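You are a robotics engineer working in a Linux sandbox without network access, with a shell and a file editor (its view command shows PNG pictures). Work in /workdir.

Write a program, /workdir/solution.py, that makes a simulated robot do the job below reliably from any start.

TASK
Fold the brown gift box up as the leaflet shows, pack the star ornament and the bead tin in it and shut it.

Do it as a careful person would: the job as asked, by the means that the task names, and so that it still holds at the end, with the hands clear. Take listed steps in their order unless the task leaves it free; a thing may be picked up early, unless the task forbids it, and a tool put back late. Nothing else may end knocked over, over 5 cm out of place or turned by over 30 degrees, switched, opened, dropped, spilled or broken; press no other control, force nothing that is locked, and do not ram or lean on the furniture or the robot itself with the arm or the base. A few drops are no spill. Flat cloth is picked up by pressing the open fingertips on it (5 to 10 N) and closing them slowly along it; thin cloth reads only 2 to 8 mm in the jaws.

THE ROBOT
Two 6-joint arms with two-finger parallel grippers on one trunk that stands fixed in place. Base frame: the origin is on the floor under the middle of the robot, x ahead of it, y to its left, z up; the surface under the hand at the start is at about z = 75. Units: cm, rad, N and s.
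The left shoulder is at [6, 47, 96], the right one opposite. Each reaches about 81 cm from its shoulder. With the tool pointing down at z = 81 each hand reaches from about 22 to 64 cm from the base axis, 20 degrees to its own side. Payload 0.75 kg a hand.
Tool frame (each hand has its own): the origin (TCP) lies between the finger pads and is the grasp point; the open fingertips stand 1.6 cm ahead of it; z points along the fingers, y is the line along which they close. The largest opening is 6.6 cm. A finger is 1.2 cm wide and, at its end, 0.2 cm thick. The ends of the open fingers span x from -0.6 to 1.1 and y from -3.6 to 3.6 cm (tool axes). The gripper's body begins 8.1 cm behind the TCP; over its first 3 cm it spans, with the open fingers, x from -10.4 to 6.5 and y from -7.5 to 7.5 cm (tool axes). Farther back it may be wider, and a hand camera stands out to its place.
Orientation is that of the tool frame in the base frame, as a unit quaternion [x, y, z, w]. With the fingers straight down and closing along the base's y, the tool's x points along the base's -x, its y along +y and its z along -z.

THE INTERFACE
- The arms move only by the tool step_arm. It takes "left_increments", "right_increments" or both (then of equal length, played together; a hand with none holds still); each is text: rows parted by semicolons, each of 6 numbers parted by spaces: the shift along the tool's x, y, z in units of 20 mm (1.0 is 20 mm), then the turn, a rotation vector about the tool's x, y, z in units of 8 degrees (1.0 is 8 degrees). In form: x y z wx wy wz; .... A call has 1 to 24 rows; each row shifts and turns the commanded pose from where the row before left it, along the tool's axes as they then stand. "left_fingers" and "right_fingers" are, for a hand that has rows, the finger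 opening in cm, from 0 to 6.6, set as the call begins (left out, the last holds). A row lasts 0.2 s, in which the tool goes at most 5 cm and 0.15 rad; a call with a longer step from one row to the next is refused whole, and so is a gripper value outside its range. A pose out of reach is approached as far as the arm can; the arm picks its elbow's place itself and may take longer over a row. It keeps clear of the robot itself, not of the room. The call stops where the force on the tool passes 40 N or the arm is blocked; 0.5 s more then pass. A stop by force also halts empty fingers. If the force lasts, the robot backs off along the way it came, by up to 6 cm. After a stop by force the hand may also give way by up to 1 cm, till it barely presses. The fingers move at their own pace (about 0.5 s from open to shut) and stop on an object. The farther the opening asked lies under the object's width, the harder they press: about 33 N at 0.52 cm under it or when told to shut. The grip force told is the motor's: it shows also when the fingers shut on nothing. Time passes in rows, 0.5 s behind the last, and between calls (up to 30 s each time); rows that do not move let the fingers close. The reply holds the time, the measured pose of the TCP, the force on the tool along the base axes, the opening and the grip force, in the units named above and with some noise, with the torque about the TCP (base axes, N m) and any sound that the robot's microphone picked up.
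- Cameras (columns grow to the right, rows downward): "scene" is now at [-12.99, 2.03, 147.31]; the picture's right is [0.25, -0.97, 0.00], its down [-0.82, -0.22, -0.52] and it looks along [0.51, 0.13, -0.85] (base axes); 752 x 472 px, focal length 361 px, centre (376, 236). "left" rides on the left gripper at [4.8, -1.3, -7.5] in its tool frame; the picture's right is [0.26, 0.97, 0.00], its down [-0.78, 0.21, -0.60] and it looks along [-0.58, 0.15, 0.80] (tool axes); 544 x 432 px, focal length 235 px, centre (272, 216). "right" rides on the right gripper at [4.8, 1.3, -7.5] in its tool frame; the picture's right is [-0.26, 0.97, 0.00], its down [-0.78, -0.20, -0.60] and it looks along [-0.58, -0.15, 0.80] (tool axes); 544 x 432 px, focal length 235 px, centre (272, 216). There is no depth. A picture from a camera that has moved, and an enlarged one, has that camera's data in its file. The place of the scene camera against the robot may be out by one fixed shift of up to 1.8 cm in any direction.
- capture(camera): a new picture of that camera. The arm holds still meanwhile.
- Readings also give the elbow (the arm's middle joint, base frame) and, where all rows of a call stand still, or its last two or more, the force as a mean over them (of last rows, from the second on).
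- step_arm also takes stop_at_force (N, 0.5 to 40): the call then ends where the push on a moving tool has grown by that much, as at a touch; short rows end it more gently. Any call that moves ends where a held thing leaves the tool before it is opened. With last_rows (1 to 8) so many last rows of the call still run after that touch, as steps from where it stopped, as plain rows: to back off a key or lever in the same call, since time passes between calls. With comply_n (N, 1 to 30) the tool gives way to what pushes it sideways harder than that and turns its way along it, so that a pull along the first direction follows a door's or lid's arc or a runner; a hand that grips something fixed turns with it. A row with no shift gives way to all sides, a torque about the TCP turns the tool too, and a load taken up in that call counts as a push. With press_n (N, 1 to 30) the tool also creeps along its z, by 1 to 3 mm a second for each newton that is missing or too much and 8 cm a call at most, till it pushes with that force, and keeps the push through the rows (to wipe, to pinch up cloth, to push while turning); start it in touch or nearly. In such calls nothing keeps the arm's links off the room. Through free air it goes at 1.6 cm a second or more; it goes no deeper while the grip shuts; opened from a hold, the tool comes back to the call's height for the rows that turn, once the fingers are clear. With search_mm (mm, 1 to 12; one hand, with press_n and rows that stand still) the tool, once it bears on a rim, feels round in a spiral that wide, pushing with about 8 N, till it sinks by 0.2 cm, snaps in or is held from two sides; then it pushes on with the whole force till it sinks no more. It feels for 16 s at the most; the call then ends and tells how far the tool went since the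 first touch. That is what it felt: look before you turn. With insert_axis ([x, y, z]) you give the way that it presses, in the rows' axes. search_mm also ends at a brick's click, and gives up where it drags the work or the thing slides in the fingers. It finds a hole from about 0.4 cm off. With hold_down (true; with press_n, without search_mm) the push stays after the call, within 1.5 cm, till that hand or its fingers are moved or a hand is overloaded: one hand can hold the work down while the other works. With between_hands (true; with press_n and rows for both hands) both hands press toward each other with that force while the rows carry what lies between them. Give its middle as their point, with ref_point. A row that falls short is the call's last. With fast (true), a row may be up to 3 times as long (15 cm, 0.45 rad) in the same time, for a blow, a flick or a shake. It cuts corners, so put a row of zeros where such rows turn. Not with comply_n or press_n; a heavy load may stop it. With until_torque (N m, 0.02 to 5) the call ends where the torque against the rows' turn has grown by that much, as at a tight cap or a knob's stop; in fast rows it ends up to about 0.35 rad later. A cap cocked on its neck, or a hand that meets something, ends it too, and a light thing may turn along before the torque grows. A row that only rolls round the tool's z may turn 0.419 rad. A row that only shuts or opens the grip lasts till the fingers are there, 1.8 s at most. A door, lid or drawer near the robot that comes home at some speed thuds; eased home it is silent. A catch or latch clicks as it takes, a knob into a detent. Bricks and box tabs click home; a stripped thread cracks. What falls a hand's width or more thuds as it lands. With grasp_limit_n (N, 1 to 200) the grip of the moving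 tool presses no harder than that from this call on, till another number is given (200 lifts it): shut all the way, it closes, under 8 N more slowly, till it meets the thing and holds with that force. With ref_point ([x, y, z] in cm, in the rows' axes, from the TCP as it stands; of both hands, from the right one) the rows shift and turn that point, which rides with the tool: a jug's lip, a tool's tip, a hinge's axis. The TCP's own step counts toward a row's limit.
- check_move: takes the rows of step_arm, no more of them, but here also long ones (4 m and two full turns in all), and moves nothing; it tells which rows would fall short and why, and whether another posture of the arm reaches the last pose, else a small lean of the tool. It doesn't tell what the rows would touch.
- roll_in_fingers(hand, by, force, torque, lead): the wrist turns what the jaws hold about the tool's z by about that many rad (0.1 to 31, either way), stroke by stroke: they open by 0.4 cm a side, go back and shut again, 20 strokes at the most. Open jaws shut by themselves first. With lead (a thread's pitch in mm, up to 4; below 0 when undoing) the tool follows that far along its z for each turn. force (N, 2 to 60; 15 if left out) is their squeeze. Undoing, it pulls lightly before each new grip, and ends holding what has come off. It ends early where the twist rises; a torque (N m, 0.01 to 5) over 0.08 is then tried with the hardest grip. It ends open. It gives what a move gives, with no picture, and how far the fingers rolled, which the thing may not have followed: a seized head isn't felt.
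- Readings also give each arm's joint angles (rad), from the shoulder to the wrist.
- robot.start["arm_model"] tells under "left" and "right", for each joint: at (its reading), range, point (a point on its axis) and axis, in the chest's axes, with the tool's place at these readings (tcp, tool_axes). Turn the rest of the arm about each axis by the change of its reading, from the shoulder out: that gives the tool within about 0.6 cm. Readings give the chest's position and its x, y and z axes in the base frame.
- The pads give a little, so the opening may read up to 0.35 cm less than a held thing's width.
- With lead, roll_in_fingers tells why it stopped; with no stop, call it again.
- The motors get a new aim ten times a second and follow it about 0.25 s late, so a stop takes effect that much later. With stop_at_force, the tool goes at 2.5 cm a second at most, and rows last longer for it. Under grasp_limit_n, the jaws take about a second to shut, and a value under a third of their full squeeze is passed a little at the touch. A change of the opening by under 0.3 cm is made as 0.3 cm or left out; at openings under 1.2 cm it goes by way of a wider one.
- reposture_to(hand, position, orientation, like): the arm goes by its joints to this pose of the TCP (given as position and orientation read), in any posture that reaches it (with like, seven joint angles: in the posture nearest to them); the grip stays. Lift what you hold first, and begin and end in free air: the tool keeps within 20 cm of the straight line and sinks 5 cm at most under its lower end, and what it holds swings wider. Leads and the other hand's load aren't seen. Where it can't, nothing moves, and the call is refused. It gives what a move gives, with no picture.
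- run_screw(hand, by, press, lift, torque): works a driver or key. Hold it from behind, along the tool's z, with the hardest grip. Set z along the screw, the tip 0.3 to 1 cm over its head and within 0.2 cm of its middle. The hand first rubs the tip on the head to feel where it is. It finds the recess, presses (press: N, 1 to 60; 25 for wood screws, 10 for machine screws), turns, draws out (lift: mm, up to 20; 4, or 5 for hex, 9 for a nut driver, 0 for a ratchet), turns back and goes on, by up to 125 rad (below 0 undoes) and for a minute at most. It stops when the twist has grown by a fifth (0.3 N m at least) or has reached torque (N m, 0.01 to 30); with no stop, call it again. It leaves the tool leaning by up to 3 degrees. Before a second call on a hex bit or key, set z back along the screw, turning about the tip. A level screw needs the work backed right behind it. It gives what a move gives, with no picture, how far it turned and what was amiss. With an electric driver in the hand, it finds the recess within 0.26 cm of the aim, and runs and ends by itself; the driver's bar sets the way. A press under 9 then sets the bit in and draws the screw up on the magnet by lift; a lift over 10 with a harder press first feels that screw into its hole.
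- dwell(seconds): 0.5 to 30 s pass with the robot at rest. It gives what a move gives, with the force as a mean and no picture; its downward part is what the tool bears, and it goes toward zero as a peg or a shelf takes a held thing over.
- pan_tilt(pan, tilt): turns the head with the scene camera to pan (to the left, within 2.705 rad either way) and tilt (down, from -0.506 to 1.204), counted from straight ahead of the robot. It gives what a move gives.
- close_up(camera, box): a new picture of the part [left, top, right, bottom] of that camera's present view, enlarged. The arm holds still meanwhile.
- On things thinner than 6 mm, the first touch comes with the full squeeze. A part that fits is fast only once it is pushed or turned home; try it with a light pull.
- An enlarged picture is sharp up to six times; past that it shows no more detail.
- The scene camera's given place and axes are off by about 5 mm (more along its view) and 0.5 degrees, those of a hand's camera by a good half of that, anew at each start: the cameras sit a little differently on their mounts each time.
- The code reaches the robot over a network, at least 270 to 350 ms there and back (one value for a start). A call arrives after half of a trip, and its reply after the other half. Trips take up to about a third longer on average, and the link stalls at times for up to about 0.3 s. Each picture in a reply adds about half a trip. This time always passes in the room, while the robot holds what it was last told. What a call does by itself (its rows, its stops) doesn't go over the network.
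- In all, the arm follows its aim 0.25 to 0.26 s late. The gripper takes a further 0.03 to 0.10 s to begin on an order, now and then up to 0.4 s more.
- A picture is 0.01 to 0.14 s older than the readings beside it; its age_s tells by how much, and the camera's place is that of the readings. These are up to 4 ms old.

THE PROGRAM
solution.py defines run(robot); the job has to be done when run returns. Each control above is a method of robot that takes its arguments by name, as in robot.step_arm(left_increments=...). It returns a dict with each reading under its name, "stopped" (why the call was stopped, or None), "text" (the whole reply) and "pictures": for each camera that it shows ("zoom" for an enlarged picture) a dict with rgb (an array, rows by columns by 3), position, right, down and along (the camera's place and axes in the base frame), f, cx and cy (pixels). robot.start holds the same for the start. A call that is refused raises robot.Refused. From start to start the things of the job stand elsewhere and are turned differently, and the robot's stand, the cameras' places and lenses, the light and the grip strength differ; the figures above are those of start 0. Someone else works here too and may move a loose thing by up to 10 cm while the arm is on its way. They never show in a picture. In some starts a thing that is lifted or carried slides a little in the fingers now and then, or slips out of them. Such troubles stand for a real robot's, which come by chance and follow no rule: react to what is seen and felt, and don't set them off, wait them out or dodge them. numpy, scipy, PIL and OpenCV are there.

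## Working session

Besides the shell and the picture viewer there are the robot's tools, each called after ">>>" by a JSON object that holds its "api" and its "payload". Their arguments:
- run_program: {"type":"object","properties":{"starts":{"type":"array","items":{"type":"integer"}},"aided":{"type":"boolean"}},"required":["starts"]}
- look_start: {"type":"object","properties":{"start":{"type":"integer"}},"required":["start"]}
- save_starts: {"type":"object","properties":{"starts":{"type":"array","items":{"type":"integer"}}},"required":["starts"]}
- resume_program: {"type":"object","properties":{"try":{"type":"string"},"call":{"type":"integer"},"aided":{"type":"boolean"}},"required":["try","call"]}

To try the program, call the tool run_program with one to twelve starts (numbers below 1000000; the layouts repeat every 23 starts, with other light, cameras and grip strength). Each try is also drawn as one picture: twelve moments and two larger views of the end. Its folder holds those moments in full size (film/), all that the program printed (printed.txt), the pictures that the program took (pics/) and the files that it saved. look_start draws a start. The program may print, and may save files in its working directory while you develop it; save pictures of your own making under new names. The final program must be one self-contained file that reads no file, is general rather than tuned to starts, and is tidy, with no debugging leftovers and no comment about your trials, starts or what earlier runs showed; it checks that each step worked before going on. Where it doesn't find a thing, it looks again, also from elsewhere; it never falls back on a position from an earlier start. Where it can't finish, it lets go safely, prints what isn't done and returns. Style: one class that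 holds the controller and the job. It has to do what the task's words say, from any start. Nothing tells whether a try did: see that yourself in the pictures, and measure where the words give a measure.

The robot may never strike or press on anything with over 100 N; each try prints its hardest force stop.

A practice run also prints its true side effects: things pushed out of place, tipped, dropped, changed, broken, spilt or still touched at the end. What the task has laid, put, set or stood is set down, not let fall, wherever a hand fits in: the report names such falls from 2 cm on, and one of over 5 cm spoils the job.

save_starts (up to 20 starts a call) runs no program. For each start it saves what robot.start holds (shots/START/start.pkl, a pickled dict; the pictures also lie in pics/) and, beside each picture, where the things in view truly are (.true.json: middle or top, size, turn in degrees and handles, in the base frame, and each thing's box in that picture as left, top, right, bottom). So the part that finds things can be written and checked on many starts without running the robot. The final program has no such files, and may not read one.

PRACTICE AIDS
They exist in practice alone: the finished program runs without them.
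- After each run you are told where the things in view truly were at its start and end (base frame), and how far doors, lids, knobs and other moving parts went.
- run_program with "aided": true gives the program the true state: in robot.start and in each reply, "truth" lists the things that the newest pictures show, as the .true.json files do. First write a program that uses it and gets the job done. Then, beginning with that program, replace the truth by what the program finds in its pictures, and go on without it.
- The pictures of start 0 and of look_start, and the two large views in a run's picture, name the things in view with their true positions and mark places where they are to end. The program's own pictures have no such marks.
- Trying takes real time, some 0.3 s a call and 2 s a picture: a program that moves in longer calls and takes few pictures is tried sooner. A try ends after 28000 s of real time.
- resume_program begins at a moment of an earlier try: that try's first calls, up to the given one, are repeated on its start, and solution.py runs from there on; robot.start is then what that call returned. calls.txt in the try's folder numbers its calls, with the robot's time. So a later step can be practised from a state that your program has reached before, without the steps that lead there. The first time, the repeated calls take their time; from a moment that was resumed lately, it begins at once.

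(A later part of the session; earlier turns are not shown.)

```bash
cd /workdir && cat src/b_stages.py
```

```text
# ---------------------------------------------------------------------------- the things to pack

BOARD_HEIGHT, THING_HEIGHT = .6, 1.7


def ring(radius, count, phase=0.):
    angles = phase + np.arange(count) * 360 / count
    return np.stack([radius * cos(angles), radius * sin(angles), np.full(count, THING_HEIGHT)], -1)


def marks(on, off):
    """Points of a top face that have the thing's colour and points that have not, with their weights."""
    on, off = np.vstack(on), np.vstack(off)
    return np.vstack([on, off]), np.r_[np.full(len(on), 1 / len(on)), np.full(len(off), -1 / len(off))]


# A point of the star lies on its y axis. `middle` is where the jaws meet, `seat` is the place in the box.
THINGS = {
    'star ornament': Record(
        colour='silver', turns=np.arange(0, 360, 72), middle=.55, width=(3.7, 5.7), seat=-3.3,
        marks=marks([ring(2.4, 5, 90), ring(1.9, 5, 81), ring(1.9, 5, 99), ring(1.2, 5, 126), ring(.6, 5)],
                    [ring(1.9, 5, 126), ring(2.4, 5, 74), ring(2.4, 5, 106), ring(3.2, 10, 90), ring(2.7, 5, 126)])),
    'bead tin': Record(
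        colour='red', turns=np.arange(0, 180, 20), middle=0., width=(4.1, 5.2), seat=3.3,
        marks=marks([ring(1.85, 16), ring(2.2, 16, 11)], [ring(1.3, 16), ring(2.7, 16, 11)])),
}

# ---------------------------------------------------------------------------- the hands' paths
#
# A path function gives tip frames. Its `way` holds the free choices (where along an edge, how far to
# lean), as single numbers when the path is run and as arrays when the planner weighs all of them.

CREASES = {'right side': rz(90) @ shift(y=7.65), 'left side': rz(-90) @ shift(y=7.65), 'inner': shift(y=13.5)}
LENGTHS = {'right side': 5.12, 'left side': 5.12, 'inner': 5.32}
EAR_BEND, WING_BEND, SIDE_BEND = 148, 156, 141
CURL = [(0, 8, 37), (0, 14, 46), (0, 18, 58), (0, 19, 72), (0, 19, 87)]
RAISE = [(12, 15, 79), (24, 15, 67), (36, 15, 55), (48, 15, 43)]
# The front, top and inner angles, the tool's lean, the jaws' opening, the push inward and downward.
ROLL = [(50, 3, 52, 45, 5.6, 0, 0), (68, 5, 58, 42, 5.6, 1, 0), (82, 6, 64, 34, 5.6, 1, 1), (87, 8, 78, 24, 5.6, 0, 2),
        (88, 10, 95, 15, 5.4, 0, 3), (88, 11, 112, 9, 3.3, 0, 3), (88, 13, 128, 4, 2.7, 0, 3),
        (89, 17, 138, 0, 2.1, 0, 2), (90, 35, 130, 0, 1.6, 0, 2), (90, 55, 125, 0, .9, 0, 0)]
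# The tilt of the whole box, then the back, lid and flap angles.
TILT = 25
LOWER = [(TILT * (1 - k), 47 * k - 2, 8 * min(1, 3 * k), -7 * min(1, 4 * k)) for k in np.linspace(0, 1, 25)]
ERECT = [(0, back, 8, -7) for back in np.linspace(45, 91, 24)]
CREASE_LID = [(0, 85, 22, 0), (0, 72, 45, 0), (0, 66, 55, 0), (0, 52, 28, 0)]
FOLD_FLAP = [(0, 41, 11, 30), (0, 39, 8, 60), (0, 36, 3, 90), (0, 33, 0, 120), (0, 36, 4, 95), (0, 41, 11, 72)]
# The back and lid angles, how far up the lid the finger bears, the hand's slope and its push.
SWING = [(62, 12, 8.5, 25, 1.5), (78, 16, 6, 27, 2.5), (90, 18, 4.6, 27, 4), (91, 28, 4.3, 27, 6),
         (91, 40, 4.1, 35, 6), (91, 50, 4, 37, 5), (91, 60, 4, 46, 4)]
SWING_JAWS, TUCK_JAWS, TUCK_BEND, TUCK_SLOPE = 4.8, 3.4, 102, 50


def pointing(lean, finger=0.):
    """Fingers down, the hand leaning toward x; the origin is at the finger that stands at y = `finger`."""
    return ry(lean) @ DOWN @ shift(y=-finger)


def back_off(tip, distance):
    return tip @ shift(z=-distance)


def above(tip, height):
    return shift(z=height) @ tip


def astride(name, way, across, height, roll=0., finger=0.):
    """The jaws square to a crease of the flat card, one finger `across` beyond it."""
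    corner = shift(z=TIP_HALF_WIDTH * np.abs(sin(way.lean)))
    return CREASES[name] @ shift(way.along, across, height) @ rx(roll) @ corner @ pointing(way.lean, finger)


def clasp(name, shape, along, out, lean, skew=0.):
    """The jaws on both faces of a panel."""
    return panel_frame(name, shape) @ shift(along, out) @ rx(skew - 90) @ pointing(lean)


def side_grip(name, way, angle, out=3.):
    return clasp(name, {name: angle}, way.along, out, way.lean, min(0, 133 - angle))


def ear_grip(name, way, angle, side=86.):
    ear = PANELS[name]
    return clasp(name, {name: angle, ear.parent: side}, 2.9 * ear.end, 3.4, ear.end * (90 + way.lean))


def inner_grip(way, angles, out=3.2):
    shape = dict(zip(('front', 'top', 'inner'), angles))
    return clasp('inner', shape, way.along, out, way.lean, max(0, 45 - sum(angles)))


def front_push(way, angle, out=4.4):
    return panel_frame('front', {'front': angle}) @ shift(way.along, out, -.25) @ rx(-angle - 45) @ pointing(way.lean)


def rolling(way, front, top, inner, lean, opening, *_):
    """The inner finger on the inner wall, the outer one in front of the front wall."""
    contact = panel_frame('inner', dict(front=front, top=top, inner=inner)) @ shift(way.along, 3.7, -CARD / 2)
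    return contact @ rx(-front - top - inner - lean) @ pointing(way.lean, -opening / 2)


def over_ears(way, shape):
    """The open jaws on the sloping corners of both back ears."""
    corners = []
    for side in ('left', 'right'):
        name = f'{side} back ear'
        slope = np.linspace((3.9 * PANELS[name].end, 5.7, 0), (4.9 * PANELS[name].end, 3.78, 0), 40)
        slope = apply(panel_frame(name, shape), slope)
        corners.append(slope[np.abs(np.abs(slope[:, 0]) - 3.4).argmin()])
    return shift(*np.mean(corners, 0)) @ rx(way.lean) @ rz(90) @ DOWN


def finger_on(way, height):
    """Shut fingers on a spot, the hand leaning toward a heading and spun about its axis."""
    return (shift(way.x, way.y, height) @ rz(way.heading) @ ry(way.lean) @ rz(way.spin - way.heading) @ DOWN)


def front_grip(way, height=2.):
    return back_off(shift(way.along, 7.82, 2) @ pointing(way.lean), height - 2)


def tilted(tilt):
    """The box tipped up on its front edge."""
    return shift(y=8.3) @ rx(-tilt) @ shift(y=-8.3)


def flap_grip(way, tilt, back, lid, flap):
    return tilted(tilt) @ clasp('flap', dict(back=back, lid=lid, flap=flap), way.along, 1.8, way.lean)


def wing_grip(name, way, shape, angle):
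    end = PANELS[name].end
    return clasp(name, {**shape, name: angle}, 11.7 * end, 3.4, end * (90 - way.lean))


def thing_grip(thing, way, height=.35):
    """In the frame of the thing."""
    corner = height + TIP_HALF_WIDTH * np.abs(sin(way.lean))
    return rz(way.turn) @ shift(0, thing.middle, corner) @ pointing(way.lean)


def seated(thing, way, height=0.):
    return shift(thing.seat, -.2, CARD + height) @ rz(way.heading - way.turn) @ thing_grip(thing, way)


def front_press(way):
    return shift(way.along, 7.75, 5.55) @ rz(way.heading) @ rx(-50) @ DOWN


def lid_push(way, back, lid, out, slope, *_):
    """The upper finger on the lid, the lower one behind the back wall."""
    contact = panel_frame('lid', dict(back=back, lid=lid)) @ shift(0, out, -CARD / 2)
    return shift(*contact[:3, 3]) @ rx(90 - slope) @ pointing(way.lean, SWING_JAWS / 2)


def tucking(way, name, lid, flap, out, slope=TUCK_SLOPE):
    """The lower finger on the flap, or the upper one on the lid."""
    contact = panel_frame(name, dict(back=90, lid=lid, flap=flap)) @ shift(0, out, -CARD / 2)
    finger = TUCK_JAWS / 2 if name == 'flap' else -TUCK_JAWS / 2
    return shift(*contact[:3, 3]) @ rx(slope - 90) @ pointing(way.lean, finger)


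# ---------------------------------------------------------------------------- the stages of the job


def task(path, cost, shape=None, touched=(), opening=1., slack=.5, helper=False, **choices):
    """One hand's part in a stage: the tool frames of every way to do it, and what each costs by itself.

    `slack` is the reach to keep in reserve. A `helper` is the hand that does not do the stage's first task.
    """
    choices['flip'] = (0, 180)
    values = grid(*choices.values())
    ways = Record(**dict(zip(choices, values.T)))
    tools = np.stack([tip @ rz(ways.flip) @ TIP_TO_TOOL for tip in path(ways)], 1)
    costs = cost(ways) + np.zeros(len(values))
    if shape is not None:
        balls = hand_balls(opening)[:-2]
        gap = clearance(apply(tools, balls[:, :3]), balls[:, 3], panel_blocks(shape, but=touched)).min(-1)
        costs += 3 * np.maximum(0, .9 - gap) + 10 * (gap < -.3)
    return Record(names=list(choices), values=values, tools=tools, costs=costs, opening=opening, slack=slack, helper=helper)


def plain(way):
    return np.abs(way.lean) / 25 + np.abs(getattr(way, 'along', 0)) / 12


def leans(limit, step=10):
    return np.arange(-limit, limit + 1, step)


def pressing(shape, xs, ys, height=CARD, slack=.8, helper=True):
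    """A shut hand that bears on the card."""
    return task(lambda way: [finger_on(way, height), above(finger_on(way, height), 2.5)],
                lambda way: way.lean / 35 + np.abs(way.x) / 30, shape, ('base',), 0, slack, helper,
                x=xs, y=ys, lean=(4, 20, 34, 46), heading=range(0, 360, 45), spin=range(0, 180, 45))


def holding_front(tilt=0, helper=True):
    return task(lambda way: [front_grip(way, 6.5), front_grip(way), tilted(tilt) @ front_grip(way)], plain,
                helper=helper, along=(-4, 0, 4), lean=leans(40))


def carrying(name, angle):
    return task(lambda way: [side_grip(name, way, angle, 6.5), side_grip(name, way, angle)], plain,
                along=(-3, 0, 3), lean=leans(40, 20))


def ear_task(name, shape):
    return task(lambda way: [back_off(ear_grip(name, way, shape.get(name, 0)), 4)]
                + [ear_grip(name, way, angle) for angle in np.linspace(shape.get(name, 0), EAR_BEND, 7)]
                + [back_off(ear_grip(name, way, 86), 4)], plain, lean=(-16, -8, 0, 8, 16, 24))


def pinch_task(name, along, lean):
    return task(lambda way: [astride(name, way, 2, 5)] + [astride(name, way, -.5, .3, roll, -2.8) for roll in (-3, 20, 40)],
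                plain, slack=1.2, along=along, lean=lean)


def job_stages():
    """The stages in their order, each with the shape that the box then has and the tasks of the hands."""
    stages, shape = {}, {}

    def add(key, *tasks, then=None):
        stages[key] = Record(shape=dict(shape), tasks=tasks)
        shape.update(then or {})

    for name in ('right side', 'left side'):
        choices = dict(along=(-6, -3, 0, 3, 6), lean=leans(30, 7.5))
        add(('pinch', name), pinch_task(name, **choices), then={name: 80})
        add(('bend', name), task(lambda way: [side_grip(name, way, angle, 2.5) for angle in np.linspace(82, SIDE_BEND, 5)],
                                 plain, **choices))
    for name in ('right back ear', 'left back ear'):
        add(('ear', name), ear_task(name, shape), pressing(shape, (-4, 4), (5, 11, 17)), then={name: 85})
    add(('pinch', 'inner'), pinch_task('inner', (-1.2, 0, 1.2), leans(30, 7.5)), then=dict(top=3, inner=30))
    for name in ('right front ear', 'left front ear'):
        add(('ear', name), ear_task(name, shape), pressing(shape, (-4, 4), (-22, -15, -3, 11)), then={name: 85})
    choices = dict(along=(-1, 0, 1), lean=leans(40, 8))
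    add(('curl',), task(lambda way: [inner_grip(way, (0, 3, 30), 7)] + [inner_grip(way, k) for k in CURL[:3]], plain, **choices),
        then=dict(top=18, inner=58))
    add(('raise',), task(lambda way: [inner_grip(way, k) for k in (CURL[2], CURL[-1], RAISE[1], RAISE[-1])], plain, **choices),
        pressing(shape, (-3, 0, 3), (-4, 0)), then=dict(front=26, top=3, inner=52))
    add(('push',), task(lambda way: [front_push(way, 15, 8)] + [front_push(way, angle) for angle in (15, 50, 86)], plain,
                        along=(-4, 0, 4), lean=leans(40)),
        pressing(shape, (-3, 0, 3), (-4, 0)), then=dict(front=49))
    add(('roll',), task(lambda way: [shift(y=2.5) @ rolling(way, *ROLL[0])] + [rolling(way, *k) for k in ROLL[1::2]], plain,
                        opening=3, along=(-5, -2.5, 0, 2.5, 5), lean=leans(40)),
        task(lambda way: [above(over_ears(way, shape), 3), over_ears(way, shape)], plain, opening=WIDE, slack=1.5, helper=True,
             lean=(-10, 0, 10, 20, 30)),
        pressing(None, (-6, -4, 4, 6), (7.65,), 5.8, 2.5),
        then={'front': 90, 'top': 90, 'inner': 90, 'right side': 90, 'left side': 90})
    for name in ('right back ear', 'left back ear'):
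        add(('ear again', name), ear_task(name, shape), holding_front())
    add(('back',), task(lambda way: [back_off(flap_grip(way, *LOWER[0]), 5)]
                        + [flap_grip(way, *k) for k in LOWER[::8] + ERECT[11::12] + CREASE_LID[1:]], plain,
                        along=(-3, 0, 3), lean=leans(40)),
        holding_front(TILT), then=dict(back=41, lid=12))
    for name in ('right wing', 'left wing'):
        add(('wing', name), task(lambda way: [back_off(wing_grip(name, way, shape, 0), 4)]
                                 + [wing_grip(name, way, shape, angle) for angle in np.linspace(0, WING_BEND, 7)]
                                 + [back_off(wing_grip(name, way, shape, 90), 4)], plain, shape, (name, 'flap', 'lid'),
                                 lean=(-8, 0, 8, 16, 24, 32)),
            holding_front(), then={name: 88})
    add(('flap',), task(lambda way: [back_off(flap_grip(way, 0, 41, 11, -9), 5), flap_grip(way, 0, 41, 11, -9)]
                        + [flap_grip(way, *k) for k in FOLD_FLAP[:4]] + [back_off(flap_grip(way, *FOLD_FLAP[-1]), 4)], plain,
                        along=(-4, -2, 0, 2, 4), lean=leans(50)),
        holding_front(), then=dict(back=39, lid=13, flap=65))
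    for name, thing in THINGS.items():
        add(('seat', name), task(lambda way: [seated(thing, way), seated(thing, way, 6)], plain, shape, ('base',), 5.8,
                                 turn=(0,), lean=leans(40), heading=range(0, 360, 30)))
    add(('shut',), task(lambda way: [back_off(lid_push(way, 39, 13, 11, 20), 3)] + [lid_push(way, *k) for k in SWING[::2]], plain,
                        opening=SWING_JAWS, lean=leans(40)),
        task(lambda way: [front_press(way), shift(0, 4, 7) @ front_press(way)], lambda way: np.abs(way.heading) / 25,
             opening=0, helper=True, along=(0,), heading=leans(30, 15)),
        task(lambda way: [back_off(tucking(way, 'flap', 50, 65, 2.3), 3), tucking(way, 'flap', 50, TUCK_BEND, 2.3),
                          tucking(way, 'flap', 80, TUCK_BEND, 2.5), tucking(way, 'lid', 81, 0, 12.9, 75),
                          tucking(way, 'lid', 88, 0, 12.9, 75)], plain, opening=TUCK_JAWS, helper=True, lean=leans(30)))
    return stages
```

```bash
cd /workdir && cat src/c_control.py
```

```text
# ---------------------------------------------------------------------------- the program

# The estimate holds the box's place, its creases, and the errors of each camera and of the arm that bears it.
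PLACE, ANGLES = slice(0, 3), slice(3, 17)
ERRORS = {'left': slice(17, 29), 'right': slice(29, 41), 'scene': slice(41, 47)}
ARM_DOUBT = (.35, .35, .3, .008, .008, .008, .012, .01, .01, .04, .03, .03)
ARM_DRIFT = (.05,) * 3 + (.001,) * 9
SCENE_DOUBT = (1.2,) * 3 + (.01,) * 3
MOVE_COST = 1.5


class GiftBoxJob:
    """The controller of both arms, the eyes, the planner and the steps of the job.

    A step that goes wrong raises RuntimeError and is tried again; LookupError gives the job up.
    """

    def __init__(self, robot):
        self.robot, self.reply = robot, robot.start
        self.state = np.zeros(47)
        self.spread = np.diag(np.r_[5, 5, 10, [.3] * 14, ARM_DOUBT, ARM_DOUBT, SCENE_DOUBT] ** 2)
        self.unsure = set()
        self.arms = {hand: Record(command=self.reading(hand), aim=self.joints(hand), trend=np.zeros(6), bias=np.zeros(6),
                                  load=np.zeros(3), flip=0., engaged=False, gripping=False, mount=None)
                     for hand in HANDS}
        self.heard = ''
        self.head = self.mat = self.places = None
        self.obstacles, self.clutter, self.things = [], [], {}
        self.stages, self.tables, self.outlook = job_stages(), {}, {}

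    # ------------------------------------------------------------------------ the estimate

    def box(self):
        return lying(self.state[PLACE], MAT_HEIGHT)

    def shape(self):
        return dict(zip(NAMES[1:], self.state[ANGLES]))

    def angle(self, *names):
        return sum(self.shape()[name] for name in names)

    def doubt(self, index, deviation):
        index = np.arange(len(self.state))[index]
        self.spread[index, index] += np.square(deviation)

    def expect(self, angles):
        """Note where creases should come to rest; the next review checks them over their whole range."""
        for name, angle in angles.items():
            self.state[ANGLES][NAMES.index(name) - 1] = angle
            self.unsure.add(name)

    # ------------------------------------------------------------------------ the arms

    def reading(self, hand):
        pose = shift(*self.reply[f'{hand}_position'])
        pose[:3, :3] = Rotation.from_quat(self.reply[f'{hand}_orientation']).as_matrix()
        return pose

    def joints(self, hand):
        return backward(hand, self.reading(hand))[0]

    def opening(self, hand):
        return self.reply[f'{hand}_opening']

    def tool(self, hand, joints):
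        """Where the tool truly is at these joint readings."""
        error = self.state[ERRORS[hand]]
        return shift(*error[:3]) @ forward(hand, joints + error[6:])[-1]

    def solve(self, hand, tool):
        error = self.state[ERRORS[hand]]
        joints, slack = backward(hand, shift(*-error[:3]) @ tool)
        return joints - error[6:], slack

    def attainable(self, hand, tool):
        joints, slack = self.solve(hand, tool)
        return slack > .25 and joint_margin(joints) > .01

    def tool_for(self, hand, tip):
        return self.box() @ tip @ rz(self.arms[hand].flip) @ TIP_TO_TOOL

    def tip(self, hand, measured=False):
        """The tip frame that a hand aims at, or has got to."""
        tool = self.tool(hand, self.joints(hand) if measured else self.arms[hand].aim)
        return inverse(self.box()) @ tool @ inverse(rz(self.arms[hand].flip) @ TIP_TO_TOOL)

    def interpolate(self, hand, steps, pace, swing):
        """Joint angles and forces, row by row, for steps that are tip frames or pairs of one and a force."""
        arm = self.arms[hand]
        rows, pose, load = [(arm.aim, arm.load)], self.tool(hand, arm.aim), arm.load
        for step in steps:
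            tip, force = step if isinstance(step, tuple) else (step, np.zeros(3))
            goal, force = self.tool_for(hand, tip), self.box()[:3, :3] @ force
            count = max(np.linalg.norm(goal[:3, 3] - pose[:3, 3]) / pace, np.linalg.norm(force - load) / 6,
                        np.degrees(np.linalg.norm(rotation_between(pose, goal))) / swing, 1)
            for part in np.linspace(0, 1, int(np.ceil(count - .05)) + 1)[1:]:
                between = blend(pose, goal, part)
                joints = self.solve(hand, between)[0]
                if not self.attainable(hand, between) or np.abs(joints - rows[-1][0]).max() > 1:
                    raise RuntimeError(f'the {hand} arm cannot reach that far')
                rows.append((joints, load + part * (force - load)))
            pose, load = goal, force
        return rows[1:]

    def compensate(self, hand, joints, force):
        """The pose to command so that the soft, sticking joints reach their aim and bear the force."""
        arm = self.arms[hand]
        change = joints - arm.aim
        arm.aim, arm.load, arm.trend = joints, force, np.clip(arm.trend + change / .002, -1, 1)
        points, axes = joint_axes(hand, joints)
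        place = forward(hand, joints)[-1][:3, 3]
        give = np.cross(axes, place - points) @ force / JOINT_STIFFNESS
        friction = np.array([4, .25 * np.hypot(*(place - SHOULDER[hand])[:2]), 7.5, 3, 2, 6]) * 1e-3
        held = np.clip(np.abs(give) / friction, 0, 1) * (np.abs(change) < .002)
        return forward(hand, joints - arm.bias + give + friction * arm.trend * (1 - held))[-1]

    def call(self, control, **arguments):
        try:
            reply = getattr(self.robot, control)(**arguments)
        except self.robot.Refused as refusal:
            raise RuntimeError(f'{control} was refused: {refusal}') from None
        self.reply = {**self.reply, **reply}
        self.heard += ''.join(line for line in reply['text'].splitlines() if line.startswith('heard'))
        return reply

    def pause(self, seconds):
        self.call('dwell', seconds=seconds)

    def forget_command(self, hand):
        arm = self.arms[hand]
        arm.command, arm.aim, arm.trend, arm.load = self.reading(hand), self.joints(hand), np.zeros(6), np.zeros(3)

    def send(self, commands, jaws, **options):
        """Play the commanded poses of one or both hands together."""
        last, rows = {hand: self.arms[hand].command for hand in commands}, []
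        for index in range(max(map(len, commands.values()))):
            goals = {hand: poses[min(index, len(poses) - 1)] for hand, poses in commands.items()}
            count = 1 + int(max(max(np.linalg.norm((goals[hand] - last[hand])[:3, 3]) / 4.9,
                                    np.linalg.norm(rotation_between(last[hand], goals[hand])) / .147) for hand in goals))
            rows += [{hand: blend(last[hand], goals[hand], (k + 1) / count) for hand in goals} for k in range(count)]
            last = goals
        options.update({f'{hand}_fingers': float(np.clip(width, 0, WIDE)) for hand, width in jaws.items() if width is not None})
        for first in range(0, len(rows), 24):
            for hand in commands:
                arm, text = self.arms[hand], []
                for row in rows[first:first + 24]:
                    offset = (inverse(arm.command) @ row[hand])[:3, 3]
                    numbers = np.r_[offset / 2, np.degrees(rotation_between(arm.command, row[hand])) / 8]
                    text.append(' '.join(f'{number:.5f}' for number in numbers))
                    arm.command = row[hand]
                options[f'{hand}_increments'] = ';'.join(text)
            reply = self.call('step_arm', **options)
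            if reply['stopped']:
                for hand in commands:
                    self.forget_command(hand)
                raise RuntimeError(reply['stopped'])

    def play(self, rows, jaws, free=False, **options):
        before = {hand: self.arms[hand].aim for hand in rows}
        self.send({hand: [self.compensate(hand, *row) for row in rows[hand]] for hand in rows}, jaws, **options)
        for hand in rows if free else ():
            arm = self.arms[hand]
            miss = np.clip(self.joints(hand) - arm.aim, -.02, .02) * (np.abs(arm.aim - before[hand]) > .01)
            arm.bias = np.clip(arm.bias + .4 * miss, -.04, .04)

    def go(self, hand, *steps, jaws=None, pace=3., swing=6.5, wait=0, **options):
        """Move one hand; `free` tells that it ends in free air, where its steady miss can be learnt."""
        rows = self.interpolate(hand, steps, pace, swing)
        self.play({hand: rows + rows[-1:] * wait}, {hand: jaws}, **options)

    def go_together(self, paths, pace=3., swing=6.5):
        self.play({hand: self.interpolate(hand, steps, pace, swing) for hand, steps in paths.items()}, {})

    def settle(self, hand, *steps, jaws=None):
        """Move through free air and take out what miss is left."""
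        arm = self.arms[hand]
        self.go(hand, *steps, jaws=jaws, free=True)
        arm.engaged = True
        for _ in range(3):
            if np.linalg.norm((self.tip(hand, True) - self.tip(hand))[:3, 3]) < .15:
                break
            miss, bias = self.joints(hand) - arm.aim, arm.bias
            arm.trend = np.where(np.abs(miss) > .002, -np.sign(miss), arm.trend)
            arm.bias = bias + .8 * miss
            self.go(hand, steps[-1])
            arm.bias = bias + .3 * miss

    def grip(self, hand, jaws, rows=3, force=200):
        self.send({hand: [self.arms[hand].command] * rows}, {hand: jaws}, grasp_limit_n=force)

    def seize(self, hand, least=.1, most=.6, force=200):
        """Shut the jaws and make sure that what they hold is as thick as it should be."""
        self.arms[hand].gripping = True
        self.grip(hand, 0, 3 if force > 30 else 8, force)
        if not least < self.opening(hand) < most:
            raise RuntimeError(f'the {hand} jaws hold {self.opening(hand):.1f} cm')

    def withdraw(self, hand, distance=4.5):
        """Let go and back out along the fingers."""
        arm = self.arms[hand]
        if not arm.engaged:
            return
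        tip = self.tip(hand)
        exits = [back_off(tip, distance * part) for part in (1, .75, .5)] + [above(tip, 2), tip]
        clear = next((pose for pose in exits if self.attainable(hand, self.tool_for(hand, pose))), None)
        jaws = max(2.5, self.opening(hand) + 1.6) if arm.gripping else None
        arm.engaged = arm.gripping = False
        if clear is None:
            self.grip(hand, jaws)
        else:
            self.go(hand, *[tip] * (2 if jaws else 1), clear, jaws=jaws, free=True)

    def travel(self, hand, goal, jaws=None):
        """Take the tool to a pose by the shortest of some joint-space routes that keeps clear of everything."""
        self.withdraw(hand)
        if not self.attainable(hand, goal):
            raise RuntimeError(f'the {hand} arm cannot reach that far')
        arm, other = self.arms[hand], HANDS[1 - HANDS.index(hand)]

        def escapes(pose):
            home = unit(SHOULDER[hand][:2] - pose[:2, 3])
            poses = [shift(*home * back, up) @ pose for up, back in ((0, 0), (3, 0), (3, 4), (7, 2), (8, 9), (14, 6), (20, 14))]
            return [self.solve(hand, pose)[0] for pose in poses if self.attainable(hand, pose)]

        end = self.solve(hand, goal)[0]
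        starts, ends = escapes(self.tool(hand, arm.aim)) or [arm.aim], escapes(goal)
        routes = np.array([(arm.aim, a, middle, b, end) for a in starts for b in ends
                           for middle in ((a + b) / 2, self.solve(hand, PARKED[hand])[0])])
        samples = np.concatenate([np.linspace(routes[:, k], routes[:, k + 1], count, axis=1)[:, 1:]
                                  for k, count in enumerate((4, 9, 9, 4))], 1)
        centres, radii = arm_balls(hand, self.tool(hand, samples), max(self.opening(hand), jaws or 0))
        gap = clearance(centres, radii, self.obstacles + panel_blocks(self.shape(), self.box()))
        others, other_radii = arm_balls(other, self.tool(other, self.arms[other].aim), self.opening(other))
        between = cdist(centres.reshape(-1, 3), others).reshape(centres.shape[:-1] + (-1,)) - other_radii - radii[:, None]
        gap = np.minimum(gap, between.min((-1, -2)))
        length = np.linalg.norm(np.diff(routes, axis=1), axis=-1).sum(-1)
        route = routes[np.argmin(length + .1 * (np.maximum(0, 3 - gap) ** 2).sum(-1) + 5 * np.maximum(0, 1 - gap.min(-1)))]
        rows = [joints for a, b in zip(route, route[1:])
                for joints in np.linspace(a, b, int(np.ceil(np.linalg.norm((b - a) * (1.5, 1.5, 1.2, 1, 1, 1)) / .125 - .01)) + 1)[1:]]
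        self.play({hand: [(joints, np.zeros(3)) for joints in rows or [end]]}, {hand: jaws}, free=True)
        if np.abs(self.joints(hand) - arm.aim).max() > .12:
            self.forget_command(hand)
            raise RuntimeError(f'the {hand} arm did not follow')

    def parked(self, hand):
        return np.linalg.norm((self.tool(hand, self.arms[hand].aim) - PARKED[hand])[:3, 3]) < 4

    def park(self, hand):
        if not self.parked(hand):
            self.travel(hand, PARKED[hand])
```

```bash
cd /workdir && cat src/b2_pictures.py src/d_vision.py
```

```text
# ---------------------------------------------------------------------------- pictures

# The outlines of the open fingers' ends in the right hand's picture, and the middles of their tips in the tool frame.
FINGER_OUTLINES = np.array([[(150, 211), (191, 185), (200, 203), (192, 245)], [(385, 149), (342, 146), (342, 168), (362, 206)]], float)
FINGER_TIPS = np.array([(.38, -3.33, 1.6), (.38, 3.33, 1.6)])


def ramp(values, zero, one):
    return np.clip((values - zero) / (one - zero), 0, 1)


def develop(camera, picture):
    """A picture's geometry, and maps of its brightness and of the colours that matter."""
    rgb = cv2.GaussianBlur(picture['rgb'].astype(np.float32), (0, 0), .7) + 4
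    red, green, blue = np.moveaxis(np.log(rgb), -1, 0)
    warm, yellow = red - green, red - blue
    grey = ramp(np.abs(warm), .24, .16) * ramp(np.abs(yellow), .3, .2)
    robot = cv2.morphologyEx(((grey > .5) | (rgb.max(-1) < 36)).astype(np.uint8), cv2.MORPH_OPEN, np.ones((5, 5)))
    pose = shift(*picture['position'])
    pose[:3, :3] = np.column_stack([picture[axis] for axis in ('right', 'down', 'along')])
    return Record(camera=camera, pose=pose, focus=picture['f'], centre=np.array([picture['cx'], picture['cy']]) - .5,
                  size=rgb.shape[1::-1], light=rgb.mean(-1), warmth=rgb[..., 0] - rgb[..., 1],
                  card=ramp(yellow, .18, .28) * ramp(warm, -.08, .02) * ramp(warm, .55, .42),
                  green=ramp(warm, -.14, -.26) * ramp(green - blue, -.05, .05),
                  silver=grey * ramp(rgb.mean(-1), 70, 105), red=ramp(warm, .4, .6) * ramp(green - blue, .45, .3),
                  open=1 - cv2.dilate(robot, np.ones((7, 7))).astype(np.float32))


def project(view, to_camera, points):
    local = apply(to_camera, points)
    return view.centre + view.focus * local[..., :2] / np.maximum(local[..., 2:], .01)


def sample(image, seen):
    if not seen.size:
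        return np.zeros(seen.shape[:-1], np.float32)
    flat = np.clip(seen, -9, 9999).astype(np.float32).reshape(len(seen), -1, 2)
    return cv2.remap(image, flat, None, cv2.INTER_LINEAR).reshape(seen.shape[:-1])


def clip_near(outline, near=1.):
    """The part of a polygon that lies in front of the camera."""
    kept = []
    for a, b in zip(outline, np.roll(outline, -1, 0)):
        if a[2] > near:
            kept.append(a)
        if (a[2] > near) != (b[2] > near):
            kept.append(a + (b - a) * (near - a[2]) / (b[2] - a[2]))
    return np.array(kept)


def first_hit(frames, eye, points, own):
    """How far behind each point its line of sight first meets another panel than its own."""
    to_panel = inverse(frames)
    start, end = apply(to_panel, [eye]), apply(to_panel, points)
    part = (np.sign(start[..., 2]) * CARD / 2 - start[..., 2]) / (end[..., 2] - start[..., 2] + 1e-9)
    x, y = np.moveaxis((start + (end - start) * part[..., None])[..., None, :2], -1, 0)
    a, b = OUTLINES[:, None], np.roll(OUTLINES, -1, 1)[:, None]
    crossed = ((a[..., 1] > y) != (b[..., 1] > y)) & (
        x < a[..., 0] + (b[..., 0] - a[..., 0]) * (y - a[..., 1]) / (b[..., 1] - a[..., 1] + 1e-9))
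    hit = (crossed.sum(-1) % 2 == 1) & (part > 0) & (np.arange(len(frames))[:, None] != own)
    return np.where(hit, (part - 1) * np.linalg.norm(points - eye, axis=1), np.inf).min(0)


def edge_scores(view, seen, bare, cut_face):
    """How much each line of pixels looks like the outer edge of a piece of card.

    Against the mat the colour tells. Against other card only the shading does, at both rims of the cut face.
    """
    light, warmth, card, unmasked = (sample(image, seen).mean(-1) for image in (view.light, view.warmth, view.card, view.open))
    level = np.roll(light, 1, 1) + np.roll(light, -1, 1) + 20
    colour = np.maximum(0, (np.roll(warmth, 1, 1) - np.roll(warmth, -1, 1)) / level / .14)
    shade = np.abs(np.roll(light, 1, 1) - np.roll(light, -1, 1)) / level
    shade = shade / (shade + .035) * (1 - np.minimum(colour, 1)) * np.roll(card, 2, 1)
    inner_rim = np.take_along_axis(shade, np.maximum(np.arange(shade.shape[1]) - cut_face, 0), 1)
    score = np.where(bare[:, None], np.maximum(colour, .3 * (shade + inner_rim)), .6 * (shade + inner_rim)) * (unmasked > .9)
    score[:, :3] = score[:, -1:] = 0
    return score


def camera_mount(view):
    """The pose of a hand's camera in the tool frame, from where it shows the open fingers."""
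    mirror = 1 if view.camera == 'right' else -1
    along = unit(np.array([-.5765, -.153 * mirror, .8027]))
    down = unit(np.cross(along, (-.2565 * mirror, .9665, 0)))
    mount = shift(4.82, 1.29 * mirror, -7.45)
    mount[:3, :3] = np.column_stack([np.cross(down, along), down, along])
    brightness, rows, sides = np.ascontiguousarray(np.log(view.light[:, ::mirror] + 6)), [], []
    for outline, tip in zip(FINGER_OUTLINES, FINGER_TIPS * (1, mirror, 1)):
        rim = np.linspace(outline[:-1], outline[1:], 14)[2:-2]
        normal = unit(np.diff(outline, axis=0))[:, ::-1] * (1, -1)
        normal *= np.sign(((rim[0] - outline.mean(0)) * normal).sum(1))[:, None]
        offset = np.zeros(2)
        for span, step in ((22, 1), (1, .2)):
            offsets = offset + grid(*[np.arange(-span, span + .01, step)] * 2)[:, None, None]
            contrast = sample(brightness, offsets + rim + 1.5 * normal) - sample(brightness, offsets + rim - 1.5 * normal)
            offset = offsets[np.clip(contrast, 0, 1.2).mean((1, 2)).argmax(), 0, 0]
        column, row = outline[1:3].mean(0) + offset
        seen = (np.array([column if mirror > 0 else view.size[0] - 1 - column, row]) - view.centre) / view.focus
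        ray = unit(mount[:3, :3] @ np.r_[seen, 1])
        rows.append(np.eye(3) - np.outer(ray, ray))
        sides.append(rows[-1] @ tip)
    mount[:3, 3] += np.clip(np.linalg.solve(sum(rows), sum(sides)) - mount[:3, 3], -.7, .7)
    return mount

    # ------------------------------------------------------------------------ the eyes

    def camera_pose(self, view):
        error = self.state[ERRORS[view.camera]]
        askew = twist((0, 0, 0), error[3:6])
        if view.camera == 'scene':
            return shift(*error[:3]) @ view.pose @ askew
        mount = self.arms[view.camera].mount
        return self.tool(view.camera, view.joints) @ inverse(TIP_TO_TOOL) @ askew @ TIP_TO_TOOL @ mount

    def pixels(self, view, points):
        return project(view, inverse(self.camera_pose(view)), points)

    def snap(self, camera, around=None):
        """Take a picture; that of the scene camera is enlarged around the given points, else around the box."""
        if camera == 'scene':
            seen = self.pixels(self.head, apply(self.box(), rim_points(self.shape())) if around is None else around)
            low, high = seen.min(0) - 14, seen.max(0) + 14
            corners = np.r_[np.maximum(low, 0), np.minimum(high, self.head.size)]
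            picture = self.call('close_up', camera=camera, box=[int(value) for value in corners])['pictures']['zoom']
        else:
            picture = self.call('capture', camera=camera)['pictures'][camera]
        view = develop(camera, picture)
        if camera != 'scene':
            view.joints = self.joints(camera)
            if self.arms[camera].mount is None:
                self.arms[camera].mount = camera_mount(view)
        return view

    def evidence(self, view):
        """+1 for card on the mat, -1 for bare mat, 0 for what tells nothing."""
        if self.mat is None:
            return view.card - view.green
        camera, (width, height) = self.camera_pose(view), view.size
        rays = np.c_[(grid(range(0, height, 4), range(0, width, 4))[:, ::-1] + 1.5 - view.centre) / view.focus,
                     np.ones(-(-width // 4) * -(-height // 4))] @ camera[:3, :3].T
        ground = camera[:3, 3] + rays * ((camera[2, 3] - MAT_HEIGHT) / np.maximum(-rays[:, 2], 1e-3))[:, None]
        free = ((ground[:, :2] > self.mat[0] + 1) & (ground[:, :2] < self.mat[1] - 1)).all(1)
        free &= clearance(ground[:, None], 1., self.clutter) > 0
        free = cv2.resize(free.reshape(-1, -(-width // 4)).astype(np.float32), (width, height))
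        return view.card * free - view.green

    def search(self, view, image, points, weights, place, height, spans, steps):
        """The place (x, y, yaw) near a guess where weighted points collect the most from an image, and that sum."""
        camera = inverse(self.camera_pose(view))
        scale = view.focus / max(5., np.linalg.norm(apply(camera, [(*place[:2], height)])))
        for step in steps:
            soft = np.pad(cv2.GaussianBlur(image, (0, 0), max(.5, .4 * step[0] * scale)), 1)
            offsets = grid(*(np.arange(-round(span / size), round(span / size) + 1) * size
                             for span, size in zip(spans, (step[0], *step))))
            scores = []
            for part in np.array_split(offsets, len(offsets) // 2000 + 1):
                seen = project(view, camera @ lying(place + part, height), points)
                column, row = np.moveaxis(np.clip(np.rint(seen), -1, view.size).astype(int) + 1, -1, 0)
                scores.append(soft[row, column] @ weights)
            scores = np.concatenate(scores)
            best = np.argmax(scores - .002 * np.linalg.norm(offsets / (1, 1, 5), axis=1) / step[0] ** .5)
            place, spans = place + offsets[best], (step[0], step[0], min(spans[2], step[1]))
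        return place, scores[best]

    def sight_box(self, view, spans):
        """Find the box roughly by its outline, and pull the estimate toward it."""
        points = rim_points(self.shape(), .35)[~PIECES.crease]
        steps = [step for step in ((1.6, 6), (.6, 2), (.25, .8)) if step[0] < spans[0] / 2]
        place, score = self.search(view, self.evidence(view), points, np.full(len(points), 1 / len(points)),
                                   self.state[PLACE].copy(), MAT_HEIGHT, spans, steps)
        camera, chosen = self.camera_pose(view), np.flatnonzero(~PIECES.crease)[::6]
        seen, prior = apply(lying(place, MAT_HEIGHT), points[::6]), (self.state.copy(), inverse(self.spread))
        rays = apply(inverse(camera), seen)
        inside = (np.abs(project(view, np.eye(4), rays) / view.size - .5) < .5).all(1)
        if view.camera == 'scene':
            self.state[PLACE] = place
            return score
        for _ in range(3):
            camera, rows = self.camera_pose(view), []
            model = apply(self.box(), points[::6])[inside]
            sight = unit(rays[inside] @ camera[:3, :3].T)
            for axis in (0, 1):
                across = unit(np.cross(sight, camera[:3, axis]))
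                rows.append((self.sensitivity(view, model, across, PIECES.panel[chosen][inside] * 0),
                             ((camera[:3, 3] - model) * across).sum(1), np.full(len(model), 4.)))
            self.update(rows, *prior)
        return score

    def sensitivity(self, view, points, across, panels):
        """How far points of the box seem to move along `across` for each number of the estimate."""
        def about(pivots, axes):
            return np.einsum('ni,nki->nk', across, np.cross(axes, points[:, None] - pivots))

        frames, camera = self.box() @ panel_frames(self.shape()), self.camera_pose(view)
        rates = np.zeros((len(points), len(self.state)))
        rates[:, PLACE] = np.c_[across[:, :2], np.radians(about(frames[0, :3, 3], [(0, 0, 1)]))]
        rates[:, ANGLES] = np.radians(about(frames[1:, :3, 3], frames[1:, :3, 0])) * CARRIES[panels, 1:]
        if view.camera == 'scene':
            rates[:, ERRORS['scene']] = -np.c_[across, about(camera[:3, 3], camera[:3, :3].T)]
        else:
            error = self.state[ERRORS[view.camera]]
            tips = self.tool(view.camera, view.joints) @ inverse(TIP_TO_TOOL)
            pivots, axes = joint_axes(view.camera, view.joints + error[6:])
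            rates[:, ERRORS[view.camera]] = -np.c_[across, about(tips[:3, 3], tips[:3, :3].T), about(pivots + error[:3], axes)]
        return rates

    def update(self, rows, prior, information):
        """One Gauss-Newton step on rows of (sensitivity, offset, weight); gives the new information matrix."""
        rates, offsets, weights = (np.concatenate(part) for part in zip(*rows))
        total = information + rates.T @ (rates * weights[:, None])
        self.state += np.linalg.solve(total, rates.T @ (weights * offsets) + information @ (prior - self.state))
        return total

    def edges(self, view, shape, panels, reach):
        """Look for the visible outline pieces of some panels within about `reach` of where they should be."""
        camera, frames = self.camera_pose(view), self.box() @ panel_frames(shape)
        eye, chosen = camera[:3, 3], np.flatnonzero(panels[PIECES.panel])
        frame = frames[PIECES.panel[chosen]]
        along, outward, points = (np.einsum('nij,nj->ni', frame[:, :3, :3], part[chosen])
                                  for part in (PIECES.along, PIECES.outward, PIECES.centre))
        points = points + frame[:, :3, 3]
        across = unit(np.cross(along, points - eye))
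        across *= np.sign((across * outward).sum(1))[:, None]
        slant = (frame[:, :3, 2] * across).sum(1)
        points = points + frame[:, :3, 2] * np.sign(slant)[:, None] * CARD / 2
        cut_face = CARD * np.abs(slant) * (((eye - points) * outward).sum(1) > 0)
        depth = first_hit(frames, eye, points + .06 * across, PIECES.panel[chosen])
        distance, bare = (points - eye) @ camera[:3, 2], np.isinf(depth)
        inside = (np.abs(project(view, inverse(camera), points) / view.size - .5) < .485).all(1)
        keep = inside & (distance > 3) & (depth > -.25) & (bare | ~PIECES.crease[chosen])
        chosen, points, along, across, cut_face, distance, bare = (
            part[keep] for part in (chosen, points, along, across, cut_face, distance, bare))
        step = np.maximum(.06, distance / view.focus)[:, None]
        count = int(np.clip(2.2 * reach / .06, 3, 18)) + 7
        offsets = np.arange(-count, count + 1) * step
        lines = points[:, None] + along[:, None] * (PIECES.size[chosen, None] * np.linspace(-.4, .4, 6))[..., None]
        seen = project(view, inverse(camera), lines[:, None] + (offsets[..., None] * across[:, None])[:, :, None])
        score = edge_scores(view, seen, bare, np.rint(cut_face[:, None] / step).astype(int))
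        peak = (score[:, 1:-1] >= score[:, :-2]) & (score[:, 1:-1] > score[:, 2:])
        gated = score[:, 1:-1] * peak * np.exp(-.5 * (offsets[:, 1:-1] / np.maximum(reach, 1.2 * step)) ** 2)
        rows, best = np.arange(len(score)), gated.argmax(1) + 1
        before, at, after = (score[rows, best + k] for k in (-1, 0, 1))
        offset = offsets[rows, best] + step[:, 0] * np.clip(.5 * (before - after) / np.minimum(before - 2 * at + after, -1e-6), -.5, .5)
        return Record(panel=PIECES.panel[chosen], size=PIECES.size[chosen], points=points, across=across, offset=offset,
                      strength=np.minimum(gated.max(1, initial=0), 1), pixel=distance / view.focus,
                      open=sample(view.open, seen[:, count]).mean(1) > .9)

    def fit(self, views, panels, reaches):
        """Refine the whole estimate on the edges of some panels; gives the new information matrix."""
        prior, information = self.state.copy(), inverse(self.spread)
        for reach in reaches:
            rows = []
            for view in views:
                found = self.edges(view, self.shape(), panels, reach)
                weight = found.size * (found.strength > .2) * found.strength / (.15 ** 2 + (1.5 * found.pixel) ** 2)
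                weight /= 1 + (found.offset / (reach / 2.5 + found.pixel / 2)) ** 2
                rows.append((self.sensitivity(view, found.points, found.across, found.panel), found.offset, weight))
            total = self.update(rows, prior, information)
        return total

    def coverage(self, view, shape, evidence):
        """The evidence for card inside the box's outline, in square cm."""
        corners = apply(self.box() @ panel_frames(shape), np.pad(OUTLINES, ((0, 0), (0, 0), (0, 1))))
        camera = inverse(self.camera_pose(view))
        mask = np.zeros(evidence.shape, np.uint8)
        for outline in apply(camera, corners):
            outline = clip_near(outline)
            if len(outline):
                cv2.fillPoly(mask, [np.rint(8 * project(view, np.eye(4), outline)).astype(np.int32)], 1, shift=3)
        distance = np.linalg.norm(apply(camera, self.box()[None, :3, 3]))
        return cv2.sumElems(evidence * mask)[0] * (distance / view.focus) ** 2

    def scan(self, views, name):
        """Try a crease at all its angles and keep the one that the pictures bear out best."""
        panels, expected = CARRIES[:, NAMES.index(name)], self.angle(name)
        evidence = [self.evidence(view) for view in views]

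        def support(angle):
            shape, total = {**self.shape(), name: angle}, -min(abs(angle - expected), 20) / 10
            for view, image in zip(views, evidence):
                found = self.edges(view, shape, panels, .12)
                total += (found.size * found.open * (found.strength - .3)).sum() + .5 * self.coverage(view, shape, image)
            return total

        self.state[ANGLES][NAMES.index(name) - 1] = max(np.arange(-12, 126, 2.), key=support)

    def refit(self, views, spans=(13, 13, 24)):
        """Bring the estimate up to date from pictures taken while the box lay still."""
        self.doubt(PLACE, (1, 1, 3))
        self.doubt(ANGLES, [12. if name in self.unsure else 1.5 for name in NAMES[1:]])
        for view in views:
            if view.camera == 'scene':
                self.sight_box(view, spans)
            else:
                self.doubt(ERRORS[view.camera], ARM_DRIFT)
        unsure = [name for name in NAMES if name in self.unsure]
        if unsure:
            self.fit(views, ~CARRIES[:, [NAMES.index(name) for name in unsure]].any(1), (.5, .3, .2))
            for name in unsure:
                self.scan(views, name)
        self.spread = inverse(self.fit(views, np.ones(len(NAMES), bool), (.5, .35, .25, .18, .14, .14)))
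        self.unsure.clear()

    def survey(self, view):
        """Find the mat and what else lies on it; whatever is beyond its sides counts as occupied."""
        xs, ys = np.arange(18, 90, .5), np.arange(-75, 55, .5)
        seen = self.pixels(view, grid(xs, ys, [MAT_HEIGHT])).reshape(len(xs), len(ys), 2)
        green = cv2.morphologyEx((sample(view.green, seen) > .5).astype(np.uint8), cv2.MORPH_CLOSE, np.ones((3, 3)))
        _, labels, stats, _ = cv2.connectedComponentsWithStats(green)
        rows, columns = np.nonzero(green.astype(bool) & (stats[labels, cv2.CC_STAT_AREA] > 200))
        if not len(rows):
            raise RuntimeError('the mat is not in view')
        self.mat = np.percentile(np.c_[xs[rows], ys[columns]], (.3, 99.7), axis=0)
        (near, right), (far, left) = self.mat
        self.clutter = []
        if self.places is not None:
            ground = grid(xs, ys, [MAT_HEIGHT])
            rays = unit(ground - self.camera_pose(view)[:3, 3])
            box = clearance((ground[:, None] - rays[:, None] * np.arange(0, 26, 1.5)[:, None]), 1.1,
                            panel_blocks(self.shape(), self.box())) < 0
            other = ((ground[:, :2] > self.mat[0] + .7) & (ground[:, :2] < (min(far, 62), left - .7))).all(1) & ~box
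            other = other.reshape(green.shape) & ~green.astype(bool)
            other = cv2.morphologyEx(other.astype(np.uint8), cv2.MORPH_OPEN, np.ones((5, 5)))
            for contour in cv2.findContours(other, cv2.RETR_EXTERNAL, cv2.CHAIN_APPROX_SIMPLE)[0]:
                centre, size, yaw = cv2.minAreaRect(np.c_[xs[contour[:, 0, 1]], ys[contour[:, 0, 0]]].astype(np.float32))
                half = np.array(size) / 2 + .3
                self.clutter.append(block((*-half, -1), (*half, 2.4), shift(*centre, MAT_HEIGHT) @ rz(yaw)))
        self.obstacles = self.clutter + [
            block((-99, -199, 0), (19, 199, 84.5)), block((72, -199, 0), (199, 199, 140)),
            block((30, -199, 0), (199, right - 2, 85)), block((0, left + 1, 0), (199, 199, 81))]

    def find_thing(self, name, view, guess, spans):
        """Where the star or the tin is seen, with the height that it stands at, or None."""
        thing = THINGS[name]
        turns = 36 if name == 'star ornament' else 0
        place, height = np.array(guess, float), MAT_HEIGHT + BOARD_HEIGHT
        for steps in ([(.7, 12), (.2, 4)], [(.2, 3), (.07, 1)]):
            place, score = self.search(view, getattr(view, thing.colour), *thing.marks, place, height, (*spans, turns), steps)
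            height, spans, turns = self.floor(place), (.8, .8), min(turns, 6)
        return Record(place=place, height=height, score=score) if score > .45 else None

    def floor(self, place):
        """The height of what lies under a place: the base of the box, the board or the mat."""
        point = np.array([(*place[:2], MAT_HEIGHT)])
        if np.abs(apply(inverse(self.box()), point)[0, :2]).max() < 7.6:
            return MAT_HEIGHT + CARD
        boards = [part for part in self.clutter if part[2][:2].max() > 6.5]
        return MAT_HEIGHT + BOARD_HEIGHT * (clearance(point, 0, boards) < 0)
```

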